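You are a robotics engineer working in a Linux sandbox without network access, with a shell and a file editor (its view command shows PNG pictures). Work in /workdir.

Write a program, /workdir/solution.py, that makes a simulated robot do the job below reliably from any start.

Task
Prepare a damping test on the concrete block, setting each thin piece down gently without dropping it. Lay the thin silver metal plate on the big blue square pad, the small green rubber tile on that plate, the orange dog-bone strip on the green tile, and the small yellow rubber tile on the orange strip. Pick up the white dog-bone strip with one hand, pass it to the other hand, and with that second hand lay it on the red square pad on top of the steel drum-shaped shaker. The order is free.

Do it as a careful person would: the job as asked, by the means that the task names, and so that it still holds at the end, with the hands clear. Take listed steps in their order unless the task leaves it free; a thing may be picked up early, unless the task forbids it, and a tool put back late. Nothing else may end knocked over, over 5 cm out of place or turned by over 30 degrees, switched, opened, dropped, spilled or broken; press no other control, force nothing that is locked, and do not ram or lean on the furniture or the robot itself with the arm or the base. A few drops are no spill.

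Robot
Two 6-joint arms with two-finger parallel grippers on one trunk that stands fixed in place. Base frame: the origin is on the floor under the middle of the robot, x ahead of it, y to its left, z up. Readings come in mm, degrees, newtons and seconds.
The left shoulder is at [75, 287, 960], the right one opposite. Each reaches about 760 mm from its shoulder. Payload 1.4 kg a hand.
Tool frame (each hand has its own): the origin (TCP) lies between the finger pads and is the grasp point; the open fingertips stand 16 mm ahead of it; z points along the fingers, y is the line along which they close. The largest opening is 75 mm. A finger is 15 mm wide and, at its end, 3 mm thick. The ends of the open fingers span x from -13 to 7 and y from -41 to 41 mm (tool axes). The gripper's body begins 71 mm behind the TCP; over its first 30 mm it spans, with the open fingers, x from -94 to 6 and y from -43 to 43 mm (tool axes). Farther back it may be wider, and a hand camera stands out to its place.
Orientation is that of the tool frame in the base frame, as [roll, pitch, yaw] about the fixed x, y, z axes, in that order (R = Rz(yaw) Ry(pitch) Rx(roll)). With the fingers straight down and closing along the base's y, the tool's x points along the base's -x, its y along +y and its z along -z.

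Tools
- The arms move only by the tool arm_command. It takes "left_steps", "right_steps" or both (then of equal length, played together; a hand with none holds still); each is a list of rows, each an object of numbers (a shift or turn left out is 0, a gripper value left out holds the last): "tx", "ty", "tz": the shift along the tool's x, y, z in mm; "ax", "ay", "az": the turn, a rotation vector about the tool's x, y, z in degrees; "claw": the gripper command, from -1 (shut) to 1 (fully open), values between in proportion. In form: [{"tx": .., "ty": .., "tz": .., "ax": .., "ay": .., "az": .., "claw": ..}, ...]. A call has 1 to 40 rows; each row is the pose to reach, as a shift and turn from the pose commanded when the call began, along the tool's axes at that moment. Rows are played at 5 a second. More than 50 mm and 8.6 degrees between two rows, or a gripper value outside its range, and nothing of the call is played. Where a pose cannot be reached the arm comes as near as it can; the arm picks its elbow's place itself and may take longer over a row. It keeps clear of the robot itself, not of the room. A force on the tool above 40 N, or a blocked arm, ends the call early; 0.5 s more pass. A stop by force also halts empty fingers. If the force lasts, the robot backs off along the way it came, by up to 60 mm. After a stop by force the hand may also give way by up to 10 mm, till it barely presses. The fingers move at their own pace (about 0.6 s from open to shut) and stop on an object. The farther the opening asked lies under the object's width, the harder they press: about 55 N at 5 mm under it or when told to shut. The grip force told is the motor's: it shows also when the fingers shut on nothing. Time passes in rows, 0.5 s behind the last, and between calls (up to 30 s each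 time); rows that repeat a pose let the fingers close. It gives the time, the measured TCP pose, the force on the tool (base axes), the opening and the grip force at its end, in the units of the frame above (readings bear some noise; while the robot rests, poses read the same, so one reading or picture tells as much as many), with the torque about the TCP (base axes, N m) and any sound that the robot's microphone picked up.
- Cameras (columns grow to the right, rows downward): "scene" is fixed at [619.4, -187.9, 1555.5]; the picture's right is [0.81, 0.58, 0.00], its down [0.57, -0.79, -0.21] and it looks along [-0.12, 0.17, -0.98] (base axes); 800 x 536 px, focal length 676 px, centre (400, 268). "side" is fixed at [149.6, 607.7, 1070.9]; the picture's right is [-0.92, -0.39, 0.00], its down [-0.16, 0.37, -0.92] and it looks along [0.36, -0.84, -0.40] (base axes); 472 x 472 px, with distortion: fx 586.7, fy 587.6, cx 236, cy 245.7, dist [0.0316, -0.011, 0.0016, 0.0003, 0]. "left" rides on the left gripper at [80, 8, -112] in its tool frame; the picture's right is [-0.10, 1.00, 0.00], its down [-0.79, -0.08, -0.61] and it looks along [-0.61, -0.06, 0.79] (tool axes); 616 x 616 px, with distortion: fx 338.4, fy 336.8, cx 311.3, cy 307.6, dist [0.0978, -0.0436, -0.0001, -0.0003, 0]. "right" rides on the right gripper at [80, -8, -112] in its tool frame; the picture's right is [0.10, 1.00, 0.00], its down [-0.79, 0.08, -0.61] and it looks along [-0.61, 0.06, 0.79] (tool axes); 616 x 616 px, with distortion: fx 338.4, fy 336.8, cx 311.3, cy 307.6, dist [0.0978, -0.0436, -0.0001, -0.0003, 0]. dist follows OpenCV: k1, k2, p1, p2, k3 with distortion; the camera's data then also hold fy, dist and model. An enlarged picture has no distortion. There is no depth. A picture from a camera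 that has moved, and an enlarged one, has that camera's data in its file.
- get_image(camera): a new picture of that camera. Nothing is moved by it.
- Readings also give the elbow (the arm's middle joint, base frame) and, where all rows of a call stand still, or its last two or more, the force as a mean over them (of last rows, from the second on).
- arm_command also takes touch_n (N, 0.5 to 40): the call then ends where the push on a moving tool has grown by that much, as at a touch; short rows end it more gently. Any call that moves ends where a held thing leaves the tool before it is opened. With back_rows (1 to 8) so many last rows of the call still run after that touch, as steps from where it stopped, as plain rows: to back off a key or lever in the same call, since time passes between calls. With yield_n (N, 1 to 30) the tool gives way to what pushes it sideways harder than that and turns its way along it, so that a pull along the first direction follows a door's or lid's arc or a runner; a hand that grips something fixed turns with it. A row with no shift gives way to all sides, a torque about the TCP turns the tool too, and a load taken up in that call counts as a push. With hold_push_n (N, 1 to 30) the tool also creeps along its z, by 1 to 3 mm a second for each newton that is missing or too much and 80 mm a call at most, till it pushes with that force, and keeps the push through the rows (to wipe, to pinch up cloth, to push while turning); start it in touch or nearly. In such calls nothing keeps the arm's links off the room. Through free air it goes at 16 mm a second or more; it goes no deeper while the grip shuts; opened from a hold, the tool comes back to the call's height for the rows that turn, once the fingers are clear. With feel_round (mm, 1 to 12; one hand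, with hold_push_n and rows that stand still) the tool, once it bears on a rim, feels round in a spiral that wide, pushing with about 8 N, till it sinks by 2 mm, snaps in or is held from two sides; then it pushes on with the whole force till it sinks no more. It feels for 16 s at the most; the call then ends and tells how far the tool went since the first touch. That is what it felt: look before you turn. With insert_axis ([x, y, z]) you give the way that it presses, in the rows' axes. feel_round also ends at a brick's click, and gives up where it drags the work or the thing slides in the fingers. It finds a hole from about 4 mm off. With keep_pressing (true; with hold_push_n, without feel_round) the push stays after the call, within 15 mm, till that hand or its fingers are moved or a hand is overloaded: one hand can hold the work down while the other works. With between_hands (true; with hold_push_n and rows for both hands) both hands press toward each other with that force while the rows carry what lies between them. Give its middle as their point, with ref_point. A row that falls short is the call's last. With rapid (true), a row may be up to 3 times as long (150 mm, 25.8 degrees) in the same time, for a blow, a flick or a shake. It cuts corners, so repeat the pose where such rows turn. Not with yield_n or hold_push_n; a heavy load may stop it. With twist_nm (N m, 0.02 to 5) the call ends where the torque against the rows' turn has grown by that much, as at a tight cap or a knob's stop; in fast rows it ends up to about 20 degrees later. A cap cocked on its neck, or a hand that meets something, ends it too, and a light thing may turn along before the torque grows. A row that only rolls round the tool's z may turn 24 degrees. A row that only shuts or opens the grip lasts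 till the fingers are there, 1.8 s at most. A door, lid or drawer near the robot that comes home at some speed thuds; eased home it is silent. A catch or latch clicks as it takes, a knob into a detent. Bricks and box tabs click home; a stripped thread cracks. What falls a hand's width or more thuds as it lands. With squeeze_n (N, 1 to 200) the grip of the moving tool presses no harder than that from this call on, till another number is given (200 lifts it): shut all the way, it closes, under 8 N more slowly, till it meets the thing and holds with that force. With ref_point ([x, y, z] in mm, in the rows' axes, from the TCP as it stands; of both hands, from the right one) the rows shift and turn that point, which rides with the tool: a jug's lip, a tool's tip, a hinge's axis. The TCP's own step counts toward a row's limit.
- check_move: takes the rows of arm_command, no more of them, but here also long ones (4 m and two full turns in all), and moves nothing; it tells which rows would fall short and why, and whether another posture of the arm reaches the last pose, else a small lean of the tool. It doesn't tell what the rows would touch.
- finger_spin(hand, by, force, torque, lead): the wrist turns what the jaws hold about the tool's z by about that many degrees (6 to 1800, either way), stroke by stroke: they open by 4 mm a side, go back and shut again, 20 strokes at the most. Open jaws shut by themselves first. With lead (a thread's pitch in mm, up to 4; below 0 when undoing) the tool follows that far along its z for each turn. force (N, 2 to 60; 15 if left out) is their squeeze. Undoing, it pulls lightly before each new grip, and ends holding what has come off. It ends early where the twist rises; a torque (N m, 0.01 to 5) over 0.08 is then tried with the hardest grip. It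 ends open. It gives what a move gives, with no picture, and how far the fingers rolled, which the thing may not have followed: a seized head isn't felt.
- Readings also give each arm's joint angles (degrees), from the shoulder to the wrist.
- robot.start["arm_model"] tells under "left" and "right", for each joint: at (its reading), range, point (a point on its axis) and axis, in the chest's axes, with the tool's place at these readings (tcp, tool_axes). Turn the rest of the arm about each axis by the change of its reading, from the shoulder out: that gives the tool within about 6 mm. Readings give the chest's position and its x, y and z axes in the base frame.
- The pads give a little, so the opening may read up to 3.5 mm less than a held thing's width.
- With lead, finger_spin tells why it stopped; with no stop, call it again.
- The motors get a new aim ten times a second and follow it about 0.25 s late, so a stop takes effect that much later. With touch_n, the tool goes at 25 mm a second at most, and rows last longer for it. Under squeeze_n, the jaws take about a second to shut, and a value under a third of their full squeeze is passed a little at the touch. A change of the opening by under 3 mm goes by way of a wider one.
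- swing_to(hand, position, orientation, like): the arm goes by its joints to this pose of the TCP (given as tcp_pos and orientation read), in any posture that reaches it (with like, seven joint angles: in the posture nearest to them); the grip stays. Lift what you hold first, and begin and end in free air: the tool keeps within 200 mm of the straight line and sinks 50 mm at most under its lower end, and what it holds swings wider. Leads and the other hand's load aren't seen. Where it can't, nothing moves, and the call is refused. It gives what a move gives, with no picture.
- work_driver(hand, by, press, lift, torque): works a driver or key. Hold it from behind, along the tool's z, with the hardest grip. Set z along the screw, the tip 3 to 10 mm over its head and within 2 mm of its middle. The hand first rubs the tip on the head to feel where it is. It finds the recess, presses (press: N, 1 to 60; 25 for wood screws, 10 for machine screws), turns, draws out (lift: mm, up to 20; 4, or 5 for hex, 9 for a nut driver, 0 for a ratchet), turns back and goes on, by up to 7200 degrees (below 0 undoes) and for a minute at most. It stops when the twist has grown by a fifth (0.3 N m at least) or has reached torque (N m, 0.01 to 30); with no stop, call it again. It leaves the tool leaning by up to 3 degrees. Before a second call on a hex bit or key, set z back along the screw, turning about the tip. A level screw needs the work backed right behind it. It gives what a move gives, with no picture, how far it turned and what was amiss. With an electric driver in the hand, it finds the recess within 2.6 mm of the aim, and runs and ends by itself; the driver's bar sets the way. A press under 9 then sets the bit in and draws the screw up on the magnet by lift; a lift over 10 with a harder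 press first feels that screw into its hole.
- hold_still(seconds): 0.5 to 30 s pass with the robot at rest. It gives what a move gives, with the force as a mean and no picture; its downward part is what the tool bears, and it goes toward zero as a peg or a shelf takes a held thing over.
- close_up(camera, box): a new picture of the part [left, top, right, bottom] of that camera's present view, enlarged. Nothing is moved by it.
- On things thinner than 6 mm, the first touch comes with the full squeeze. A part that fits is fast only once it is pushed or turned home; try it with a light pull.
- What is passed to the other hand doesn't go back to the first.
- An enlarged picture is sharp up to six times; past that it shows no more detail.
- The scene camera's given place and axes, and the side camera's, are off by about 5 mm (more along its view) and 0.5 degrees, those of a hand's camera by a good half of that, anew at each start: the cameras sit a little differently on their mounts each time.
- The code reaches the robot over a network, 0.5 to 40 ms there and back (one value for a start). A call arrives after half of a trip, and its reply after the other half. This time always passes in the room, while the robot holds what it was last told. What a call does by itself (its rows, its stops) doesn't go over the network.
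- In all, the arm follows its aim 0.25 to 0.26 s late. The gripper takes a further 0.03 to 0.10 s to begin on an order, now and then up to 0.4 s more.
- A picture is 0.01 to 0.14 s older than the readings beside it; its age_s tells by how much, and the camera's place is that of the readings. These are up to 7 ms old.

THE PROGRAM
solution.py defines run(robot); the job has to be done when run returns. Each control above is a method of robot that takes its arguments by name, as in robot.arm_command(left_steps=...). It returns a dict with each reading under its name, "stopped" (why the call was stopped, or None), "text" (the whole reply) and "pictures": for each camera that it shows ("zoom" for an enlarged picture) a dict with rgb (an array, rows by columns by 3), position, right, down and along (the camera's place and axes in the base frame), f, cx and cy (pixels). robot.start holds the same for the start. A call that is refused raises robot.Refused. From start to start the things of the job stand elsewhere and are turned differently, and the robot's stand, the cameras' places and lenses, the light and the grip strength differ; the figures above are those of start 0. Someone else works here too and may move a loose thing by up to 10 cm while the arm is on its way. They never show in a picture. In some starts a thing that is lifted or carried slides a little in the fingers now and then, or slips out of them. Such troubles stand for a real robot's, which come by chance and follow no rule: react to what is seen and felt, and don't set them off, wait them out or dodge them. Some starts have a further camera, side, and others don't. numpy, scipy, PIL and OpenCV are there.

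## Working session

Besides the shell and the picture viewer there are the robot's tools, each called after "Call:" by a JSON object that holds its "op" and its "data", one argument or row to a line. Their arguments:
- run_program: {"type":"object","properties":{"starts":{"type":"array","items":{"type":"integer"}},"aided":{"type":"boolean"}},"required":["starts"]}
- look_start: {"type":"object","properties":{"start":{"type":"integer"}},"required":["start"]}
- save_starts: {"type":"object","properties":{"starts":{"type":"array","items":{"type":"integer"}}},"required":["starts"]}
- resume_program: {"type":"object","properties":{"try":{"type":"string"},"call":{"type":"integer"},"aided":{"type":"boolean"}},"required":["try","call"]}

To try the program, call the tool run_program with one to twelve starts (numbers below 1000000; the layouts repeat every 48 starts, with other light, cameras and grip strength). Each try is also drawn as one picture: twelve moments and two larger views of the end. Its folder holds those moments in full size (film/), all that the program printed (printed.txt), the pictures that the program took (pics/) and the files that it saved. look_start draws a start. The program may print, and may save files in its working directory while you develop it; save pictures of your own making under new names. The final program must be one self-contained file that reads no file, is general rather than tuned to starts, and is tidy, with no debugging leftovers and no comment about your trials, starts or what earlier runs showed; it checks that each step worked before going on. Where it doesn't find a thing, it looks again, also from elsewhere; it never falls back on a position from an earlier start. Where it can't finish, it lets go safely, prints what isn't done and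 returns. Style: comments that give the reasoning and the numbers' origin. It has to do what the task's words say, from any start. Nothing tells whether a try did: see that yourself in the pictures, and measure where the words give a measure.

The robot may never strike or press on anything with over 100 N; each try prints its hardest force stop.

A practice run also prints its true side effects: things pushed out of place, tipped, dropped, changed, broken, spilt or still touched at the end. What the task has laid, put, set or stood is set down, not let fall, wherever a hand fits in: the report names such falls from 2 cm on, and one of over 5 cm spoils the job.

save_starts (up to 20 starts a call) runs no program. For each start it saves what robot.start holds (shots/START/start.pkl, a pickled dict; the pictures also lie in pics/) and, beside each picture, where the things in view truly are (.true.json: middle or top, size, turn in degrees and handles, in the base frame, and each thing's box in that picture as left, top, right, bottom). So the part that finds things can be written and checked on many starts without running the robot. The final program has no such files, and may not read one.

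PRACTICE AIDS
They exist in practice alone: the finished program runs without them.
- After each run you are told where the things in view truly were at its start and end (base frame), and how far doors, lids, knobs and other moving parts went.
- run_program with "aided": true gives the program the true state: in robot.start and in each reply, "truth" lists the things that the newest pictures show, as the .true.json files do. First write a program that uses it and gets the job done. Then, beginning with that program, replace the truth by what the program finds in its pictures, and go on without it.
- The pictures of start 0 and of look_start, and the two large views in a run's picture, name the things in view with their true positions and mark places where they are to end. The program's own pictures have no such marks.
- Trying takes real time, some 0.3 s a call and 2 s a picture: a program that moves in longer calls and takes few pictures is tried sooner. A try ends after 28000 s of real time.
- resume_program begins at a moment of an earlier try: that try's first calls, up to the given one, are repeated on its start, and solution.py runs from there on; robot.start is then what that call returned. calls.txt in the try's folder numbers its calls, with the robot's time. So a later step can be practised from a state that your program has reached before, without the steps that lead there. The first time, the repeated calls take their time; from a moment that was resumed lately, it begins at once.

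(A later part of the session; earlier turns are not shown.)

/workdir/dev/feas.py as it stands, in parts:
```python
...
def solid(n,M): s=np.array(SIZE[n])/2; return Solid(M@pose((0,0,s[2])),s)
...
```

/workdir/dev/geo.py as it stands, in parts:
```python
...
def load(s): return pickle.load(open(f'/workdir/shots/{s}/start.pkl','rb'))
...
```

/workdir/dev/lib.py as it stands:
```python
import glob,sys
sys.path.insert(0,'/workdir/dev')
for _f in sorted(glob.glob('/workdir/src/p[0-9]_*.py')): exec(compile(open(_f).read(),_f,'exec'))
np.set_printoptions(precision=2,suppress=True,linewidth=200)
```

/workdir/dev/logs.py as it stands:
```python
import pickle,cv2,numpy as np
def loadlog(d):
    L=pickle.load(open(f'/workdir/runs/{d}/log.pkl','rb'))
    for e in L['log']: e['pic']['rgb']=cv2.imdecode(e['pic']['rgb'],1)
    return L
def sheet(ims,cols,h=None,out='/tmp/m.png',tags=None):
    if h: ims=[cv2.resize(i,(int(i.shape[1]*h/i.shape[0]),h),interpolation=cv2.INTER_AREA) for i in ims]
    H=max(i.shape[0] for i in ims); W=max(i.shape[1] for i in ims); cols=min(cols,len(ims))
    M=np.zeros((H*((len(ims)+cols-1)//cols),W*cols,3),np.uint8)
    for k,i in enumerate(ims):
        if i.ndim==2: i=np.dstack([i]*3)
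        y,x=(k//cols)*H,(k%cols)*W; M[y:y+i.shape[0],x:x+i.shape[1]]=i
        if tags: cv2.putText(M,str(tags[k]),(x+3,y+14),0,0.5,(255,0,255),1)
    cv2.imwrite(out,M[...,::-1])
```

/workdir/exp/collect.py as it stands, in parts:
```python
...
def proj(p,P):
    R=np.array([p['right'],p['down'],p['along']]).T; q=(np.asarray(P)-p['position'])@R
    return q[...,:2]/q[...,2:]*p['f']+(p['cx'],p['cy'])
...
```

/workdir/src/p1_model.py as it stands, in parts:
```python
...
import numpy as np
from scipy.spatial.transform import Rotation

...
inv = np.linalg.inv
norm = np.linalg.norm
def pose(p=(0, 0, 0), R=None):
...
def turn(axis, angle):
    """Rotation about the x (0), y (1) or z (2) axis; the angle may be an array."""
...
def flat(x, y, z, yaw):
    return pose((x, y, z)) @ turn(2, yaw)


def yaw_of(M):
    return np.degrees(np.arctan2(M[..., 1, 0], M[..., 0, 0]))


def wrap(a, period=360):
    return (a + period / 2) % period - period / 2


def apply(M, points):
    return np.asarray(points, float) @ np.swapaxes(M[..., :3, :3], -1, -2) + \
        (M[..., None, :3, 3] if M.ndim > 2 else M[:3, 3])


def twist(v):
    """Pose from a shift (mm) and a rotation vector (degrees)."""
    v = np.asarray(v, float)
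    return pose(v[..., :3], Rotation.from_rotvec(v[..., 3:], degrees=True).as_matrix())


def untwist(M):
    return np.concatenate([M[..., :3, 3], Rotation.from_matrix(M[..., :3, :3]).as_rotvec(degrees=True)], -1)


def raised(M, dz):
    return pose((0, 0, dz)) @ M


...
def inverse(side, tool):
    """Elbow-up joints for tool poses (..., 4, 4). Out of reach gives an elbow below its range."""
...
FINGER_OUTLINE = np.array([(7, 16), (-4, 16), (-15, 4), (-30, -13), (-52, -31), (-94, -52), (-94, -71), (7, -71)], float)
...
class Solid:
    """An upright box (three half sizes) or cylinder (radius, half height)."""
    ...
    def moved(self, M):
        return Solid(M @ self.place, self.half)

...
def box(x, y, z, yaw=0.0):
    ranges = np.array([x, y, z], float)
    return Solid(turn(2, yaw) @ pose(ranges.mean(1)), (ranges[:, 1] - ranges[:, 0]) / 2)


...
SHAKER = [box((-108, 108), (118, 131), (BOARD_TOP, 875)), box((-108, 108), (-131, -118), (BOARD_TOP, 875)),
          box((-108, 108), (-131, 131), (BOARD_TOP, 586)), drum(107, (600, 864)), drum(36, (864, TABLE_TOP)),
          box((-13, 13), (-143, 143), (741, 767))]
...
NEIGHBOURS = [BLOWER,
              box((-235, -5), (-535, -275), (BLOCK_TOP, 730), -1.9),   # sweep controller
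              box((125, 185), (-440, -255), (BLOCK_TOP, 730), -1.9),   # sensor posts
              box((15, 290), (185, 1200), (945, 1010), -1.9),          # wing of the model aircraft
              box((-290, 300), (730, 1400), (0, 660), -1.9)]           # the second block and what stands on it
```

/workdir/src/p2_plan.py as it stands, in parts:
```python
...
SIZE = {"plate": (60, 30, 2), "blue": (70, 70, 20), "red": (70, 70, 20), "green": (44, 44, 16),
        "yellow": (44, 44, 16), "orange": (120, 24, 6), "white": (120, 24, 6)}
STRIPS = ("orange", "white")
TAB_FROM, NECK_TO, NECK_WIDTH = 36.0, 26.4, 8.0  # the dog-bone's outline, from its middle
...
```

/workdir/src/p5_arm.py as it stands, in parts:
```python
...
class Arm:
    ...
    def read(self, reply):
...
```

View /tmp/m.png

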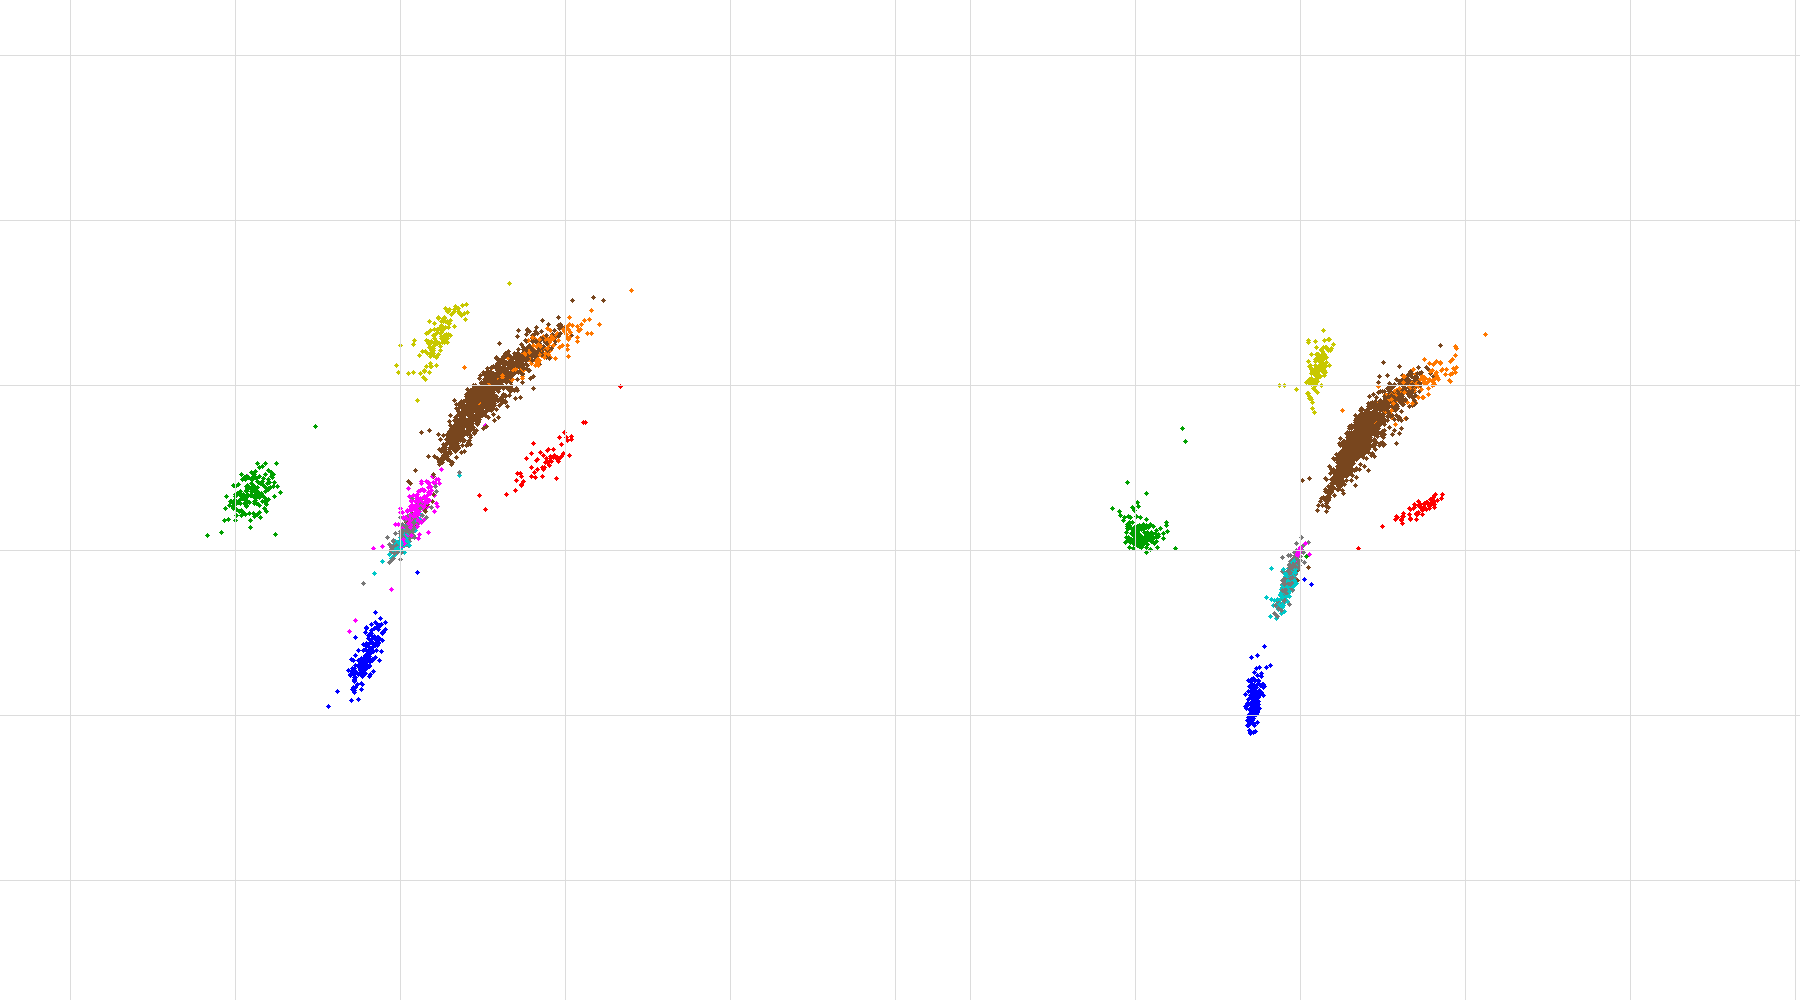

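```bash
cd /workdir; cat > src/p3_vision.py <<'E'


# ----------------------------------------------------------------------------
# Pictures
# ----------------------------------------------------------------------------
# Hue (degrees, concrete at the origin of the chroma plane) and its spread over lamps and cameras.
HUES = {"red": (22, 13), "orange": (52, 14), "board": (58, 14), "yellow": (82, 11), "green": (174, 35), "blue": (251, 25)}
ROUNDING = {"red": 2.0, "blue": 2.0, "green": 1.6, "yellow": 1.6, "board": 2.0}  # radius of the edges
LABEL = (26.0, 13.0)  # on the plate
BOARD_SIZE = (270, 345, 22)


def ramp(x, low, high):
    return np.clip((x - low) / (high - low), 0, 1)


def chroma(rgb):
    r, g, b = np.moveaxis(rgb + 8, -1, 0)
    mean = (r + g + b) / 3
    return (r - g) / mean, ((r + g) / 2 - b) / mean, mean


def likeness(name, rgb):
    """How well colours suit a thing, from 0 to 1."""
    a, b, mean = chroma(rgb)
    saturation = np.hypot(a, b)
    if name not in HUES:
        return ramp(saturation, 0.35, 0.22)
    hue, spread = HUES[name]
    off = np.abs(wrap(np.degrees(np.arctan2(b, a)) - hue))
    least = 0.26 if name == "orange" else 0.13
    return ramp(off, 1.7 * spread, spread) * ramp(saturation, least, least + 0.12) * ramp(mean, 16, 26)


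class View:
    """A picture with its lens. The camera frame has x to the right, y down and z along the view."""

    def __init__(self, picture):
        rgb = np.asarray(picture["rgb"], np.float32)
        a, b, mean = chroma(rgb[::4, ::4])
        grey = (np.hypot(a - 0.05, b - 0.11) < 0.17) & (mean > 70) & (mean < 225)
        cast = rgb[::4, ::4][grey].mean(0) if grey.mean() > 0.02 else np.array([1.06, 1.01, 0.93])
        self.rgb = rgb * (cast.mean() / cast).astype(np.float32)
        self.size = np.array(rgb.shape[1::-1])
        axes = np.array([picture[k] for k in ("right", "down", "along")], float).T
        self.camera = pose(picture["position"], Rotation.from_matrix(axes).as_matrix())
        self.f = np.array([picture["f"], picture.get("fy") or picture["f"]])
        self.centre = np.array([picture["cx"], picture["cy"]]) - 0.5
        self.dist = np.zeros(5) if picture.get("dist") is None else np.array(picture["dist"], float)

    def pixels(self, points):
        q = (points - self.camera[:3, 3]) @ self.camera[:3, :3]
        depth = np.maximum(q[..., 2], 1e-3)
        x, y = q[..., 0] / depth, q[..., 1] / depth
        r = np.minimum(x * x + y * y, 2.0)
        k1, k2, p1, p2, k3 = self.dist
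        g = 1 + r * (k1 + r * (k2 + r * k3))
        return np.stack([x * g + 2 * p1 * x * y + p2 * (r + 2 * x * x),
                         y * g + p1 * (r + 2 * y * y) + 2 * p2 * x * y], -1) * self.f + self.centre

    def colours(self, points):
        """Colours at a two-dimensional array of points."""
        uv = np.clip(self.pixels(points), -5, 2000).astype(np.float32)
        return cv2.remap(self.rgb, uv[..., 0], uv[..., 1], cv2.INTER_LINEAR, borderMode=cv2.BORDER_REPLICATE)

    def shows(self, points, hulls=()):
        """Which points (n, 3) lie in the picture with none of the convex hulls in front of them."""
        uv = self.pixels(points)
        seen = ((uv > 3) & (uv < self.size - 4)).all(-1)
        eye = self.camera[:3, 3]
        for planes in hulls:
            start = planes[:, :3] @ eye + planes[:, 3]
            if start.max() > 0 and seen.any():
                slope = (points[seen] - eye) @ planes[:, :3].T + 1e-9
                t = -start / slope
                enter, leave = np.where(slope < 0, t, 0).max(1), np.where(slope > 0, t, 1).min(1)
                seen[seen] = enter >= leave
        return seen

    def pixel_size(self, points):
        return ((points - self.camera[:3, 3]) @ self.camera[:3, 2]) / self.f[0]


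def hull(points):
    return np.unique(ConvexHull(points).equations.round(5), axis=0)


def solid_hull(solid, grow=0.0):
    half = solid.half + grow
    if len(half) == 2:
        normals = np.vstack([turn(2, np.arange(0, 360, 22.5))[:, :3, 0], [(0, 0, 1), (0, 0, -1)]])
        reach = np.r_[np.full(16, half[0]), half[1], half[1]]
    else:
        normals, reach = np.vstack([np.eye(3), -np.eye(3)]), np.r_[half, half]
    normals = normals @ solid.place[:3, :3].T
    return np.c_[normals, -reach - normals @ solid.place[:3, 3]]


def hand_hulls(tool, opening):
    """Fingers and palm, 1.5 mm oversize."""
    x, z = FINGER_OUTLINE.T
    thick = 3 + (16 - z) * 24 / 73
    hulls = [hull(apply(tool, np.vstack([np.c_[x, s * (opening / 2 + y), z] for y in (0 * thick, thick)])))
             for s in (-1, 1)]
    return [h - (0, 0, 0, 1.5) for h in hulls] + [solid_hull(box((-100, 12), (-58, 58), (-125, -66)).moved(tool))]


def outline(name):
    """Corners of a thing seen from above, anticlockwise, and its height."""
    x, y, z = BOARD_SIZE if name == "board" else SIZE[name]
    x, y = x / 2, y / 2
    half = [(x, -y), (x, y)]
    if name in STRIPS:
        half += [(TAB_FROM, y), (NECK_TO, NECK_WIDTH / 2), (-NECK_TO, NECK_WIDTH / 2), (-TAB_FROM, y)]
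    return np.vstack([half, -np.array(half)]), z


def piece_hulls(name, M, grow=0.0):
    if name not in STRIPS:
        x, y, z = np.array(BOARD_SIZE if name == "board" else SIZE[name]) / 2
        return [solid_hull(Solid(M @ pose((0, 0, z)), (x, y, z)), grow)]
    corners, height = outline(name)
    parts = corners[corners[:, 0] > 0], corners[corners[:, 0] < 0], corners[np.abs(corners[:, 0]) < TAB_FROM] * (1.2, 1)
    return [hull(apply(M, [(x, y, z) for x, y in part for z in (0, height)])) - (0, 0, 0, grow) for part in parts]


def visible_edges(name, M, eye, spacing):
    """Points on the edges that stand out from this eye, in the thing's frame: the points, the way
    along each edge and the way out of the thing square to the line of sight."""
    corners, height = outline(name)
    radius = ROUNDING.get(name, 0.0)
    corners = corners - radius * np.sign(corners)
    eye = apply(inv(M), eye)
    low, high, up = radius, height - radius, np.array([0, 0, 1.0])
    ends = np.roll(corners, -1, 0)
    sides = np.c_[(ends - corners) @ ((0, -1), (1, 0)) / norm(ends - corners, axis=1)[:, None], np.zeros(len(ends))]
    facing = (sides[:, :2] * (eye[:2] - corners)).sum(1) > 0
    top, bottom = eye[2] > high, eye[2] < low
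    lines = []
    for i, (a, b) in enumerate(zip(corners, ends)):
        # White and silver have no colour to tell their flanks by, so their top edges count all round.
        if top != facing[i] or top and name in ("white", "plate"):
            lines.append(((*a, high), (*b, high), sides[i] - up if top and facing[i] else sides[i] + up))
        if bottom != facing[i] and not (top and name == "white"):
            lines.append(((*a, low), (*b, low), sides[i] - up))
        if facing[i] != facing[i - 1] and np.cross(sides[i - 1], sides[i])[2] > 0 and name != "white":
            lines.append(((*a, low), (*a, high), sides[i] + sides[i - 1]))
    if name == "plate" and top:
        label = np.c_[np.sign(corners) * LABEL / 2, np.full(4, high)]
        lines += [(label[i], label[(i + 1) % 4], sides[i]) for i in range(4)]
    points, along, out = sample_lines(lines, eye, spacing)
    return points + radius * out, along, out


def sample_lines(lines, eye, spacing):
    points, along, out = [np.zeros((0, 3))], [np.zeros((0, 3))], [np.zeros((0, 3))]
    for a, b, outward in lines:
        a, b = np.array(a, float), np.array(b, float)
        n = int(norm(b - a) / spacing + 0.3)
        P = a + (b - a) * ((np.arange(n) + 0.7) / (n + 0.4))[:, None]
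        T = np.broadcast_to((b - a) / norm(b - a), P.shape)
        W = np.cross(P - eye, T)
        keep = norm(W, axis=1) > 0.15 * norm(P - eye, axis=1)  # edges seen end-on tell nothing
        W = W / norm(W, axis=1)[:, None] * np.sign(W @ outward)[:, None]
        points.append(P[keep]), along.append(T[keep]), out.append(W[keep])
    return np.vstack(points), np.vstack(along), np.vstack(out)


def find_edges(view, name, points, along, out, reach):
    """For each point, how far out (mm) the thing's edge lies in the picture, and how clear it is (0 to 1)."""
    pixel = view.pixel_size(points)[:, None]
    step = np.maximum(0.6 * pixel, reach / 22)
    n = int(np.ceil((reach / step).max()))
    t = np.arange(-n - 6, n + 7) * step
    line = points[:, None] + t[..., None] * out[:, None]
    rgb = sum(view.colours(line + k * np.maximum(pixel, 0.4)[..., None] * along[:, None]) for k in (-1, 0, 1)) / 3
    rgb = cv2.GaussianBlur(rgb, (5, 1), 0.9)
    brightness = rgb.mean(-1)
    slope = norm(rgb[:, 2:] - rgb[:, :-2], axis=-1) / (brightness[:, 1:-1] + 60)
    slope, t = slope[:, 4:-4], t[:, 5:-5]

    def either_side(values):
        return values[:, :-10] / 2 + values[:, 2:-8] / 2, values[:, 10:] / 2 + values[:, 8:-2] / 2

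    inside, outside = either_side(likeness(name, rgb))
    inner, outer = either_side(np.log(brightness + 15))
    if name in HUES:
        fitting = np.clip(inside - outside, 0, 1)
    elif name == "white":
        fitting = inside * ramp(inner - outer, 0.02, 0.15)
    elif name == "finger":
        fitting = ramp(outer - inner, 0.1, 0.5) * ramp(inner, 4.9, 4.6)
    else:
        fitting = inside
    clear = fitting * slope ** 2 / (slope ** 2 + 0.05 ** 2)
    merit = clear * slope ** 0.3 * np.exp(-0.5 * (t / reach) ** 2) * (np.abs(t) <= reach + step)
    merit[:, 1:-1] *= (slope[:, 1:-1] >= slope[:, :-2]) & (slope[:, 1:-1] >= slope[:, 2:])
    rows, i = np.arange(len(points)), 1 + merit[:, 1:-1].argmax(1)
    before, peak, after = (slope[rows, i + k] for k in (-1, 0, 1))
    between = np.clip((after - before) / (2 * (2 * peak - before - after) + 1e-9), -0.5, 0.5)
    return t[rows, i] + between * step[:, 0], clear[rows, i] * (merit[rows, i] > 0)


class Item:
    """A thing in a fit: its pose, how far that may be off along and about its own axes (mm, degrees),
    and whether it rides with the camera. The fit leaves the share of its edges that were found."""

    def __init__(self, name, M, spread, held=False):
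        self.name, self.pose, self.spread, self.held = name, M, np.array(spread, float) + 1e-3, held
        self.support, self.seen = 0.0, 0.0

    def edges(self, view, hulls):
        pixel = float(view.pixel_size(self.pose[:3, 3]))
        spacing = max(12.0 if self.name == "board" else 2.5, 3 * pixel)
        P, T, W = visible_edges(self.name, self.pose, view.camera[:3, 3], spacing)
        P, T, W = apply(self.pose, P), T @ self.pose[:3, :3].T, W @ self.pose[:3, :3].T
        own = piece_hulls(self.name, self.pose, -0.3) if self.name in STRIPS else []
        seen = view.shows(P + 0.3 * W, own) & view.shows(P, hulls)
        self.seen = seen.mean() if len(P) else 0.0
        return P[seen], T[seen], W[seen]


def motion_rows(M, points, out):
    """How far points move along `out` for each unit of a small shift and turn of the frame M."""
    R = M[:3, :3]
    return np.c_[out @ R, np.radians(np.cross(points - M[:3, 3], out) @ R)]


def fit(view, items, covariance, fixed=(), riding=(), reaches=(6, 4, 2.5, 1.5, 1)):
    """Moves the camera and the items until their edges lie on those in the picture. `covariance` is that
    of the camera's pose in its own axes; the new one is returned. `fixed` are hulls that hide things, and
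    `riding` are such hulls in camera axes."""
    first_camera, first = view.camera, [item.pose for item in items]
    x = np.zeros(6 + 6 * len(items))
    prior = block_diag(inv(covariance), *[np.diag(item.spread ** -2.0) for item in items])
    information = prior
    for reach in reaches:
        hulls = list(fixed) + [h @ inv(view.camera) for h in riding]
        own = [piece_hulls(item.name, item.pose, -0.8) for item in items]
        J, offsets, clear, noise, owner = [], [], [], [], []
        for k, item in enumerate(items):
            P, T, W = item.edges(view, hulls + [h for j, hs in enumerate(own) if j != k for h in hs])
            item.support = 0.0
            if len(P) >= 5:
                pixel = view.pixel_size(P)
                t, c = find_edges(view, item.name, P, T, W, max(reach, 1.5 * np.median(pixel)))
                rows = np.zeros((len(P), len(x)))
                rows[:, 6 * k + 6:6 * k + 12] = motion_rows(item.pose, P, W)
                rows[:, :6] = 0 if item.held else -motion_rows(view.camera, P, W)
                J.append(rows), offsets.append(t), clear.append(c), owner.append(np.full(len(P), k))
                noise.append(np.hypot(0.5 * pixel, 0.8 if item.name == "board" else 0.25))
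        if not J:
            break
        J, offsets, clear, noise, owner = np.vstack(J), *map(np.concatenate, (offsets, clear, noise, owner))
        dx = np.zeros(len(x))
        for scale in (1, 0.6, 0.35, 0.25, 0.25):
            width = np.maximum(scale * reach, 1.3 * noise)
            # Neighbouring points share their errors, so only every fourth counts as a measurement.
            weight = clear / (1 + ((offsets - J @ dx) / width) ** 2) ** 2 / np.maximum(noise, 0.15 * reach) ** 2 / 4
            information = prior + J.T @ (J * weight[:, None])
            dx = np.linalg.solve(information, J.T @ (weight * offsets) - prior @ x)
        x += dx
        view.camera = first_camera @ twist(x[:6])
        found = clear * (np.abs(offsets - J @ dx) < 2.2 * noise)
        for k, item in enumerate(items):
            item.pose = (view.camera @ inv(first_camera) if item.held else np.eye(4)) @ first[k] @ twist(x[6 * k + 6:6 * k + 12])
            item.support = float(ramp(found[owner == k], 0.1, 0.5).mean()) if (owner == k).any() else 0.0
    return inv(information)[:6, :6]


# ----------------------------------------------------------------------------
# Searching a level plane for a piece
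# ----------------------------------------------------------------------------
CELL = 1.25  # mm per cell of the top views that are searched


def stencil(corners, size):
    """Filled outline (mm about the middle) on a square of cells."""
    mask = np.zeros((size, size), np.uint8)
    cv2.fillPoly(mask, [np.round((corners / CELL + size // 2) * 16).astype(np.int32)], 255, cv2.LINE_AA, 4)
    return mask.astype(np.float32) / 255


def correlate(image, kernel):
    return cv2.filter2D(image, -1, kernel / (np.abs(kernel).sum() + 1e-9), borderType=cv2.BORDER_CONSTANT)


def orientation_field(image, floor):
    """Edge directions as doubled angles, so that the sign of an edge does not count."""
    g = cv2.Sobel(image, cv2.CV_32F, 1, 0) + 1j * cv2.Sobel(image, cv2.CV_32F, 0, 1)
    return (g * g / (np.abs(g) ** 2 + floor ** 2)).astype(np.complex64)


def search(view, name, middle, reach, yaws, hulls, count=3):
    """Likely poses, best first, of a piece lying at the height of `middle` and within `reach` of it."""
    corners, height = outline(name)
    size = 2 * int((norm(corners[0]) + 22) / CELL) + 1
    ticks = np.arange(-int(reach / CELL) - size // 2, int(reach / CELL) + size // 2 + 1) * CELL
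    grid = np.stack([*np.meshgrid(ticks, ticks), np.full((len(ticks),) * 2, height)], -1) + middle
    seen = view.shows(grid[::3, ::3].reshape(-1, 3) + (0, 0, 1), hulls).reshape(grid[::3, ::3].shape[:2])
    seen = cv2.resize(seen.astype(np.float32), grid.shape[:2], interpolation=cv2.INTER_LINEAR)
    if not seen.any():
        return []
    rgb = view.colours(grid)
    like = likeness(name, rgb)
    bright = cv2.GaussianBlur(np.log(rgb.mean(-1) + 15), (0, 0), 0.7)
    if name == "white":
        # White is at least a quarter brighter than the concrete, and narrower than 32 mm.
        like *= ramp(cv2.morphologyEx(bright, cv2.MORPH_TOPHAT, np.ones((26, 26), np.uint8)), 0.08, 0.22)
    if name == "plate":
        # The plate mirrors anything, so it is known by its edges, its label and the dark text on that.
        field = cv2.GaussianBlur(orientation_field(bright, 0.1).view(np.float32).reshape(*seen.shape, 2), (0, 0), 0.9)
        field *= seen[..., None]
        text = ramp(cv2.morphologyEx(bright, cv2.MORPH_BLACKHAT, np.ones((5, 5), np.uint8)), 0.05, 0.25) * like * seen
    like = (like - 0.35) * seen
    # The flanks that face the camera show as if the underside lay shifted towards it.
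    sight = view.camera[:3, 3] - middle
    shift = np.clip(sight[:2] * height / max(sight[2], 30), -18, 18) * (name != "white")
    best, best_yaw = np.full(seen.shape, -9, np.float32), np.zeros(seen.shape, np.float32)
    for yaw in yaws:
        R = turn(2, yaw)[:2, :2].T
        inside = np.max([stencil(corners @ R + k * shift, size) for k in (0, 0.5, 1)], 0)
        ring = cv2.dilate(inside, np.ones((9, 9), np.uint8)) - inside
        if name == "plate":
            label = stencil(np.sign(corners) * LABEL / 2 @ R, size)
            score = correlate(text, label) - correlate(text, inside - label) + 0.3 * correlate(like, inside) - 0.2
            for shape, weight in ((stencil(corners @ R, size), 1.0), (label, 0.4)):
                rim = orientation_field(shape, 2.0)
                both = np.abs(rim).sum()
                score += weight * sum(correlate(field[..., k], part) * np.abs(part).sum() / both
                                      for k, part in enumerate((rim.real, rim.imag)))
        else:
            score = correlate(like, inside) - correlate(like, ring)
        best_yaw[score > best], best = yaw, np.maximum(score, best)
    best[np.abs(grid[..., :2] - middle[:2]).max(-1) > reach] = -9
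    found = []
    for _ in range(count):
        i, j = np.unravel_index(best.argmax(), best.shape)
        if best[i, j] < 0.2:
            break
        found.append((float(best[i, j]), flat(*grid[i, j, :2], middle[2], best_yaw[i, j])))
        best[max(i - 12, 0):i + 13, max(j - 12, 0):j + 13] = -9
    return found
E
sed -i 's/^from scipy.spatial.transform import Rotation/from scipy.linalg import block_diag\nfrom scipy.spatial import ConvexHull\nfrom scipy.spatial.transform import Rotation/' src/p1_model.py
cat > dev/viz.py <<'E'
def draw(view,items,hulls=(),scale=1,gamma=1):
    im=np.clip(255*(view.rgb/255)**gamma,0,255).astype(np.uint8); im=cv2.resize(im,None,fx=scale,fy=scale,interpolation=cv2.INTER_CUBIC)
    own=[piece_hulls(i.name,i.pose,-0.8) for i in items]
    for k,it in enumerate(items):
        P,T,W=it.edges(view,list(hulls)+[h for j,hs in enumerate(own) if j!=k for h in hs])
        if len(P)<1: continue
        t,c=find_edges(view,it.name,P,T,W,max(1,1.5*np.median(view.pixel_size(P))))
        for p,tt,cc,px in zip(P,t,c,view.pixel_size(P)):
            u=(view.pixels(p)+.5)*scale-.5; ok=cc>.3 and abs(tt)<2.2*np.hypot(.5*px,.25)
            cv2.circle(im,tuple((u*16).round().astype(int)),16,(0,255,255) if ok else (255,0,255),-1,cv2.LINE_AA,4)
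    return im
def rig_hulls(B): return [solid_hull(s.moved(B),1) for s in SHAKER+NEIGHBOURS]
E
cat >> dev/lib.py <<'E'
exec(open('/workdir/dev/viz.py').read())
from logs import *
import pickle,time
LAY=pickle.load(open('/workdir/dev/layouts.pkl','rb'))
E
cat > dev/t_hand.py <<'E'
from lib import *
ims=[];tags=[];out=[]
for run in sys.argv[1:]:
    L=loadlog(run); B,P=LAY[L['layout']]; P=dict(P)
    for e in L['log'][1:]:
        for t in e['truth']:
            if t['name']=='rubber sample' and t['centre'][2]<570: P['green']=flat(*t['centre'][:2],550,t['yaw'])
        if e['tag']=='tips': n='blue'
        else: n=e['tag'].rstrip('0123456789')
        v=View(e['pic']); a=e['arms'][e['cam']]; given=v.camera; t0=time.time()
        riding=hand_hulls(inv(given)@a['reading'],a['opening']); rig=rig_hulls(B)
        f=search(v,n,P[n][:3,3],45,yaw_of(P[n])+np.arange(-12,13,3),rig+[h@inv(given) for h in riding]+(piece_hulls('board',raised(B,550)) if n=='orange' else []))
        if not f: print(run,e['tag'],'none'); continue
        v.camera=P[n]@inv(f[0][1])@v.camera; t1=time.time()
        items=[Item(k,M,(.5,.5,0,0,0,.5)) for k,M in P.items()]+[Item('board',raised(B,550),(1,1,0,0,0,.3))]
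        C=fit(v,items,np.diag([15,15,15,4,4,4.])**2,rig,riding,(10,8,6,4,2.5,1.5,1))
        true=v.camera@inv(given)@a['reading']; d=np.r_[true[:3,3]-a['reading'][:3,3],untwist(true@inv(a['reading']))[3:]]
        q=inverse(e['cam'],a['reading'])
        print(f"{run[4:]} {e['cam'][0]} {e['tag']:10s}",np.round([s for s,_ in f],2),'d',d.round(1),'dq',(inverse(e['cam'],true)-q).round(1),'sd',np.sqrt(np.diag(C)).round(1),' '.join(f'{i.name[:2]}{i.support:.1f}' for i in items if i.seen>.15),'%.1f %.1f'%(t1-t0,time.time()-t1))
        out.append((run,e['cam'],e['tag'],q,a['reading'],a['command'],true,v.camera,C,e['zoom']))
        ims.append(draw(v,items,rig+[h@inv(v.camera) for h in riding])); tags.append(e['tag'])
sheet(ims[:20],5,400,tags=tags); pickle.dump(out,open('/tmp/hand.pkl','wb'))
E
cd dev; python3 t_hand.py 007_start0 007_start3
```

```text
start0 l tips       [0.89 0.51 0.5 ] d [-3.9  6.7  2.1  0.4  1.3  0.9] dq [ 0.8 -0.6  0.4  1.4 -0.5 -0. ] sd [4.3 2.9 1.2 0.2 0.4 0.2] bl0.9 gr1.0 ye0.9 wh1.0 or0.9 bo0.9 0.2 0.7
start0 r tips       [0.9  0.52 0.51] d [-2.4 -5.   4.7 -2.2  1.5  0.6] dq [ 0.1  1.5 -2.6  3.6 -1.2 -0.4] sd [3.6 3.4 1.1 0.3 0.3 0.1] pl1.0 bl0.9 gr0.5 ye0.9 wh1.0 or0.9 bo1.0 0.2 0.8
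start0 l white110   [0.68 0.45 0.4 ] d [-3.2  3.6 -1.3  0.   2.   0.6] dq [ 0.5  1.  -1.8  2.8 -0.7 -0.3] sd [1.5 1.2 0.7 0.3 0.3 0.2] bl0.9 gr1.0 ye0.9 wh1.0 or1.0 0.2 0.7
start0 l white45    [0.53 0.42 0.34] d [-3.3  3.6 -0.7  0.2  2.1  0.6] dq [ 0.4  1.  -2.3  3.3 -0.5 -0.3] sd [1.  0.8 0.5 0.2 0.2 0.2] bl0.9 gr1.0 ye0.9 wh1.0 or1.0 0.2 0.7
start0 l white45    [0.47 0.4  0.32] d [-3.5  3.7 -0.5  0.1  2.   0.5] dq [ 0.5  0.8 -1.9  3.  -0.7 -0.2] sd [1.3 0.8 0.5 0.2 0.3 0.3] gr1.0 wh1.0 or1.0 0.2 0.6
start0 l orange110  [0.72 0.43 0.4 ] d [-0.1  6.4 -5.3 -0.   2.   0.4] dq [ 0.8  1.4 -2.5  2.9 -1.1 -0.2] sd [1.9 1.5 0.9 0.3 0.4 0.4] ye0.9 wh1.0 or1.0 bo1.0 0.2 0.6
start0 l orange45   [0.8  0.55 0.43] d [-1.3  7.2 -5.1 -0.2  1.9  0.4] dq [ 0.9  1.  -1.7  2.3 -1.2 -0.1] sd [0.9 0.6 0.5 0.2 0.3 0.2] ye1.0 wh1.0 or0.9 0.2 0.6
start0 l orange45   [0.78 0.55 0.44] d [-1.5  7.  -4.7  0.   2.1  0.4] dq [ 0.8  1.1 -2.2  2.9 -1.  -0.1] sd [1.3 1.  0.7 0.3 0.4 0.3] ye1.0 wh1.0 or0.9 0.3 0.6
start0 l yellow110  [0.8  0.53 0.43] d [-1.2  5.1 -7.6  0.6  1.6  0.1] dq [ 0.5  0.8 -0.8  1.6 -0.7 -0.1] sd [1.3 0.9 0.7 0.2 0.2 0.2] ye1.0 wh0.8 or1.0 bo0.9 0.1 0.4
start0 l yellow45   [0.7  0.61 0.45] d [ 0.5  6.  -6.9  0.5  1.8 -0.1] dq [ 0.8  0.8 -1.1  1.9 -1.2  0.2] sd [0.7 0.4 0.5 0.1 0.2 0.1] bl1.0 ye1.0 wh1.0 or0.9 bo0.9 0.1 0.4
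start0 l yellow45   [0.71 0.62 0.44] d [ 0.2  6.  -7.   0.4  1.6  0.1] dq [ 0.8  0.8 -0.9  1.6 -1.   0.1] sd [0.9 0.6 0.5 0.2 0.2 0.3] bl1.0 ye1.0 or0.9 bo1.0 0.1 0.3
start0 r plate110   [1.22 0.32 0.3 ] d [-7.2  0.7 -1.7 -1.6  0.8  0.7] dq [ 0.9  0.   0.7  0.5 -1.3 -0.2] sd [4.1 3.1 1.  0.6 0.7 0.9] pl0.8 bo1.0 0.2 0.3
start0 r plate45    [1.17 0.37 0.36] d [-4.6  0.8 -1.  -1.6  1.5  0.8] dq [ 0.7  0.4 -0.9  2.1 -1.  -0.4] sd [2.7 1.9 1.1 0.5 0.7 0.7] pl0.8 bo1.0 0.2 0.3
start0 r plate45    [1.02 0.4  0.36] d [-3.7  0.8 -0.6 -1.7  2.3  0.5] dq [ 0.6  0.9 -2.4  4.2 -1.  -0. ] sd [2.8 1.6 0.9 0.4 0.7 0.9] pl0.6 bo1.0 0.3 0.4
start0 r green110   [0.87 0.45 0.43] d [  2.3 -11.3  -4.9  -3.4   1.2   0. ] dq [-0.6  2.1 -3.7  4.5 -1.  -1.2] sd [1.1 0.8 0.6 0.2 0.2 0.2] bl1.0 gr1.0 ye1.0 wh1.0 or1.0 bo0.8 0.1 0.4
start0 r green45    [0.89 0.49 0.47] d [  2.  -12.5  -5.1  -3.2   1.3   0.2] dq [-0.7  1.9 -3.4  4.2 -0.7 -1.4] sd [0.8 0.6 0.6 0.1 0.2 0.1] bl1.0 gr1.0 ye1.0 wh1.0 or1.0 0.1 0.4
start0 r green45    [0.9  0.49 0.48] d [  1.6 -12.8  -4.7  -3.1   1.3   0.3] dq [-0.7  1.4 -2.5  3.6 -0.6 -1.5] sd [1.  0.5 0.6 0.1 0.2 0.2] gr0.9 ye1.0 wh1.0 or1.0 0.1 0.4
start0 r red45      [0.67 0.67 0.51] d [-7.2 -4.3 -6.5 -1.4  2.1  0.5] dq [-0.1  0.3  0.1  2.  -0.4 -1. ] sd [2.6 1.4 0.8 0.3 0.6 0.5] re1.0 0.1 0.2
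start0 r red45      [0.71 0.69 0.52] d [-7.4 -2.6 -7.3 -1.5  1.6  0.3] dq [ 0.2 -0.6  2.1  0.4 -0.9 -0.6] sd [2.2 1.1 0.7 0.3 0.6 0.4] re1.0 0.1 0.3
start3 l tips       [0.86 0.51 0.47] d [ 1.3 -1.9  6.3 -1.  -0.7  1.5] dq [ 0.2 -0.6 -0.8  0.2 -0.3 -1.3] sd [3.4 2.8 0.9 0.2 0.3 0.1] pl0.8 bl1.0 gr1.0 ye0.8 wh0.9 or1.0 bo0.9 0.1 0.5
start3 r tips       [0.77 0.49 0.42] d [ 2.8  1.1 -0.5 -0.  -0.9 -0.8] dq [ 0.1 -0.1  0.1 -0.7 -0.4  0.9] sd [3.9 4.4 1.6 0.4 0.3 0.2] pl0.7 bl0.8 gr0.7 re0.0 ye0.8 wh1.0 or1.0 bo1.0 0.1 0.6
start3 l white110   [0.66 0.34 0.33] d [ 1.4  1.2  3.5 -1.7 -0.9  1. ] dq [ 0.6 -1.7  2.9 -2.7 -1.  -0.9] sd [2.8 2.1 0.7 0.4 0.5 0.5] ye1.0 wh1.0 or1.0 bo0.9 0.3 0.6
start3 l white45    [0.55 0.25 0.24] d [ 1.3  1.5  4.6 -1.9 -0.7  0.8] dq [ 0.7 -1.9  3.3 -2.7 -1.4 -0.6] sd [1.8 1.4 0.7 0.3 0.4 0.4] wh1.0 or1.0 0.3 0.6
start3 l white45    [0.48 0.26 0.23] d [ 1.4  0.9  3.9 -1.7 -1.1  1. ] dq [ 0.5 -2.   3.6 -3.3 -0.9 -0.9] sd [1.8 1.3 1.  0.3 0.4 0.4] wh1.0 or1.0 0.2 0.5
start3 l orange110  [0.81 0.43 0.42] d [ 2.2  3.6  3.1 -1.6 -0.8  1.4] dq [ 0.8 -2.   3.5 -2.9 -0.8 -0.8] sd [1.6 1.3 0.5 0.3 0.3 0.3] bl0.9 gr1.0 ye1.0 wh1.0 or1.0 bo1.0 0.2 0.7
start3 l orange45   [0.78 0.43 0.43] d [ 2.3  3.1  4.  -1.4 -0.7  1.4] dq [ 0.7 -2.1  3.7 -2.8 -0.7 -0.8] sd [1.  0.8 0.4 0.2 0.2 0.2] bl1.0 gr1.0 ye0.9 wh1.0 or1.0 bo0.9 0.2 0.7
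start3 l orange45   [0.78 0.43 0.42] d [ 2.2  2.9  4.1 -1.5 -0.8  1.4] dq [ 0.7 -2.2  4.  -3.1 -0.7 -0.9] sd [1.1 1.1 0.8 0.3 0.3 0.3] gr1.0 ye0.9 wh1.0 or1.0 0.2 0.6
start3 l yellow110  [0.46 0.41 0.27] d [ 0.5  2.5  6.5 -1.8 -0.5  0.8] dq [ 0.4 -1.5  2.  -1.6 -0.4 -1. ] sd [1.3 1.2 1.1 0.2 0.2 0.3] ye1.0 wh0.8 or0.9 bo1.0 0.1 0.6
start3 l yellow45   [0.78 0.44 0.44] d [ 0.2  2.8  6.3 -1.6 -0.5  0.9] dq [ 0.4 -1.5  2.3 -1.8 -0.2 -1.1] sd [0.7 0.5 0.5 0.1 0.2 0.2] bl1.0 gr0.9 ye0.9 wh0.6 or0.9 bo0.8 0.2 0.8
start3 l yellow45   [0.76 0.44 0.39] d [-0.1  2.8  6.4 -1.8 -0.6  0.9] dq [ 0.4 -1.6  2.6 -2.1 -0.3 -1.1] sd [0.9 0.6 0.5 0.2 0.2 0.2] ye1.0 wh0.9 or0.9 bo0.9 0.2 0.7
start3 r plate110   [0.98 0.45 0.39] d [ 3.4  1.6  0.9 -0.7 -0.7 -1. ] dq [ 0.6 -0.1 -0.  -1.  -1.3  1.3] sd [1.4 1.1 0.8 0.2 0.2 0.3] pl0.8 bl0.7 gr0.5 ye0.4 wh0.5 bo0.9 0.3 0.8
start3 r plate45    [0.91 0.57 0.47] d [ 3.5  2.  -0.4 -0.6 -0.8 -0.8] dq [ 0.6  0.2 -0.1 -1.1 -1.2  1.2] sd [1.1 0.7 0.8 0.1 0.2 0.2] pl0.9 bl0.6 ye0.5 wh0.6 bo0.9 0.4 0.7
start3 r plate45    [0.92 0.5  0.49] d [ 3.1  1.9 -0.2 -0.6 -1.  -0.8] dq [ 0.6  0.1  0.2 -1.5 -1.2  1.1] sd [1.3 1.2 0.8 0.4 0.3 0.4] pl0.8 bl0.2 ye0.0 bo0.9 0.4 0.6
start3 r green110   [0.89 0.38 0.3 ] d [ 1.9 -3.  -4.8  0.6 -1.  -0.9] dq [-0.3 -0.4  2.3 -2.7 -0.3  0.7] sd [0.7 0.7 0.4 0.1 0.1 0.1] pl0.9 bl1.0 gr0.9 ye0.9 wh1.0 or1.0 bo1.0 0.1 0.8
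start3 r green45    [0.89 0.41 0.4 ] d [ 1.8 -3.6 -5.4  0.6 -0.9 -0.9] dq [-0.4 -0.3  2.2 -2.7 -0.2  0.6] sd [0.6 0.5 0.4 0.1 0.1 0.1] pl0.9 bl1.0 gr0.9 ye1.0 wh1.0 or1.0 bo0.9 0.1 0.8
start3 r green45    [0.89 0.4  0.39] d [ 1.7 -3.5 -5.4  0.5 -1.  -0.9] dq [-0.3 -0.3  2.2 -2.8 -0.4  0.6] sd [1.  0.8 0.5 0.2 0.3 0.2] bl1.0 gr1.0 ye1.0 or1.0 0.1 0.5
start3 r red45      [0.85 0.53 0.51] d [-0.4  1.9 -0.8 -0.4 -1.4 -1. ] dq [ 0.5 -2.5  5.  -3.7 -1.3  1.1] sd [2.5 1.8 0.8 0.4 0.7 0.5] re1.0 0.2 0.3
start3 r red45      [0.83 0.51 0.5 ] d [-0.4  1.6 -1.7  0.1 -1.8 -0.8] dq [ 0.4 -3.6  7.2 -5.4 -0.9  0.9] sd [2.1 1.3 0.7 0.3 0.6 0.4] re1.0 0.1 0.4
```

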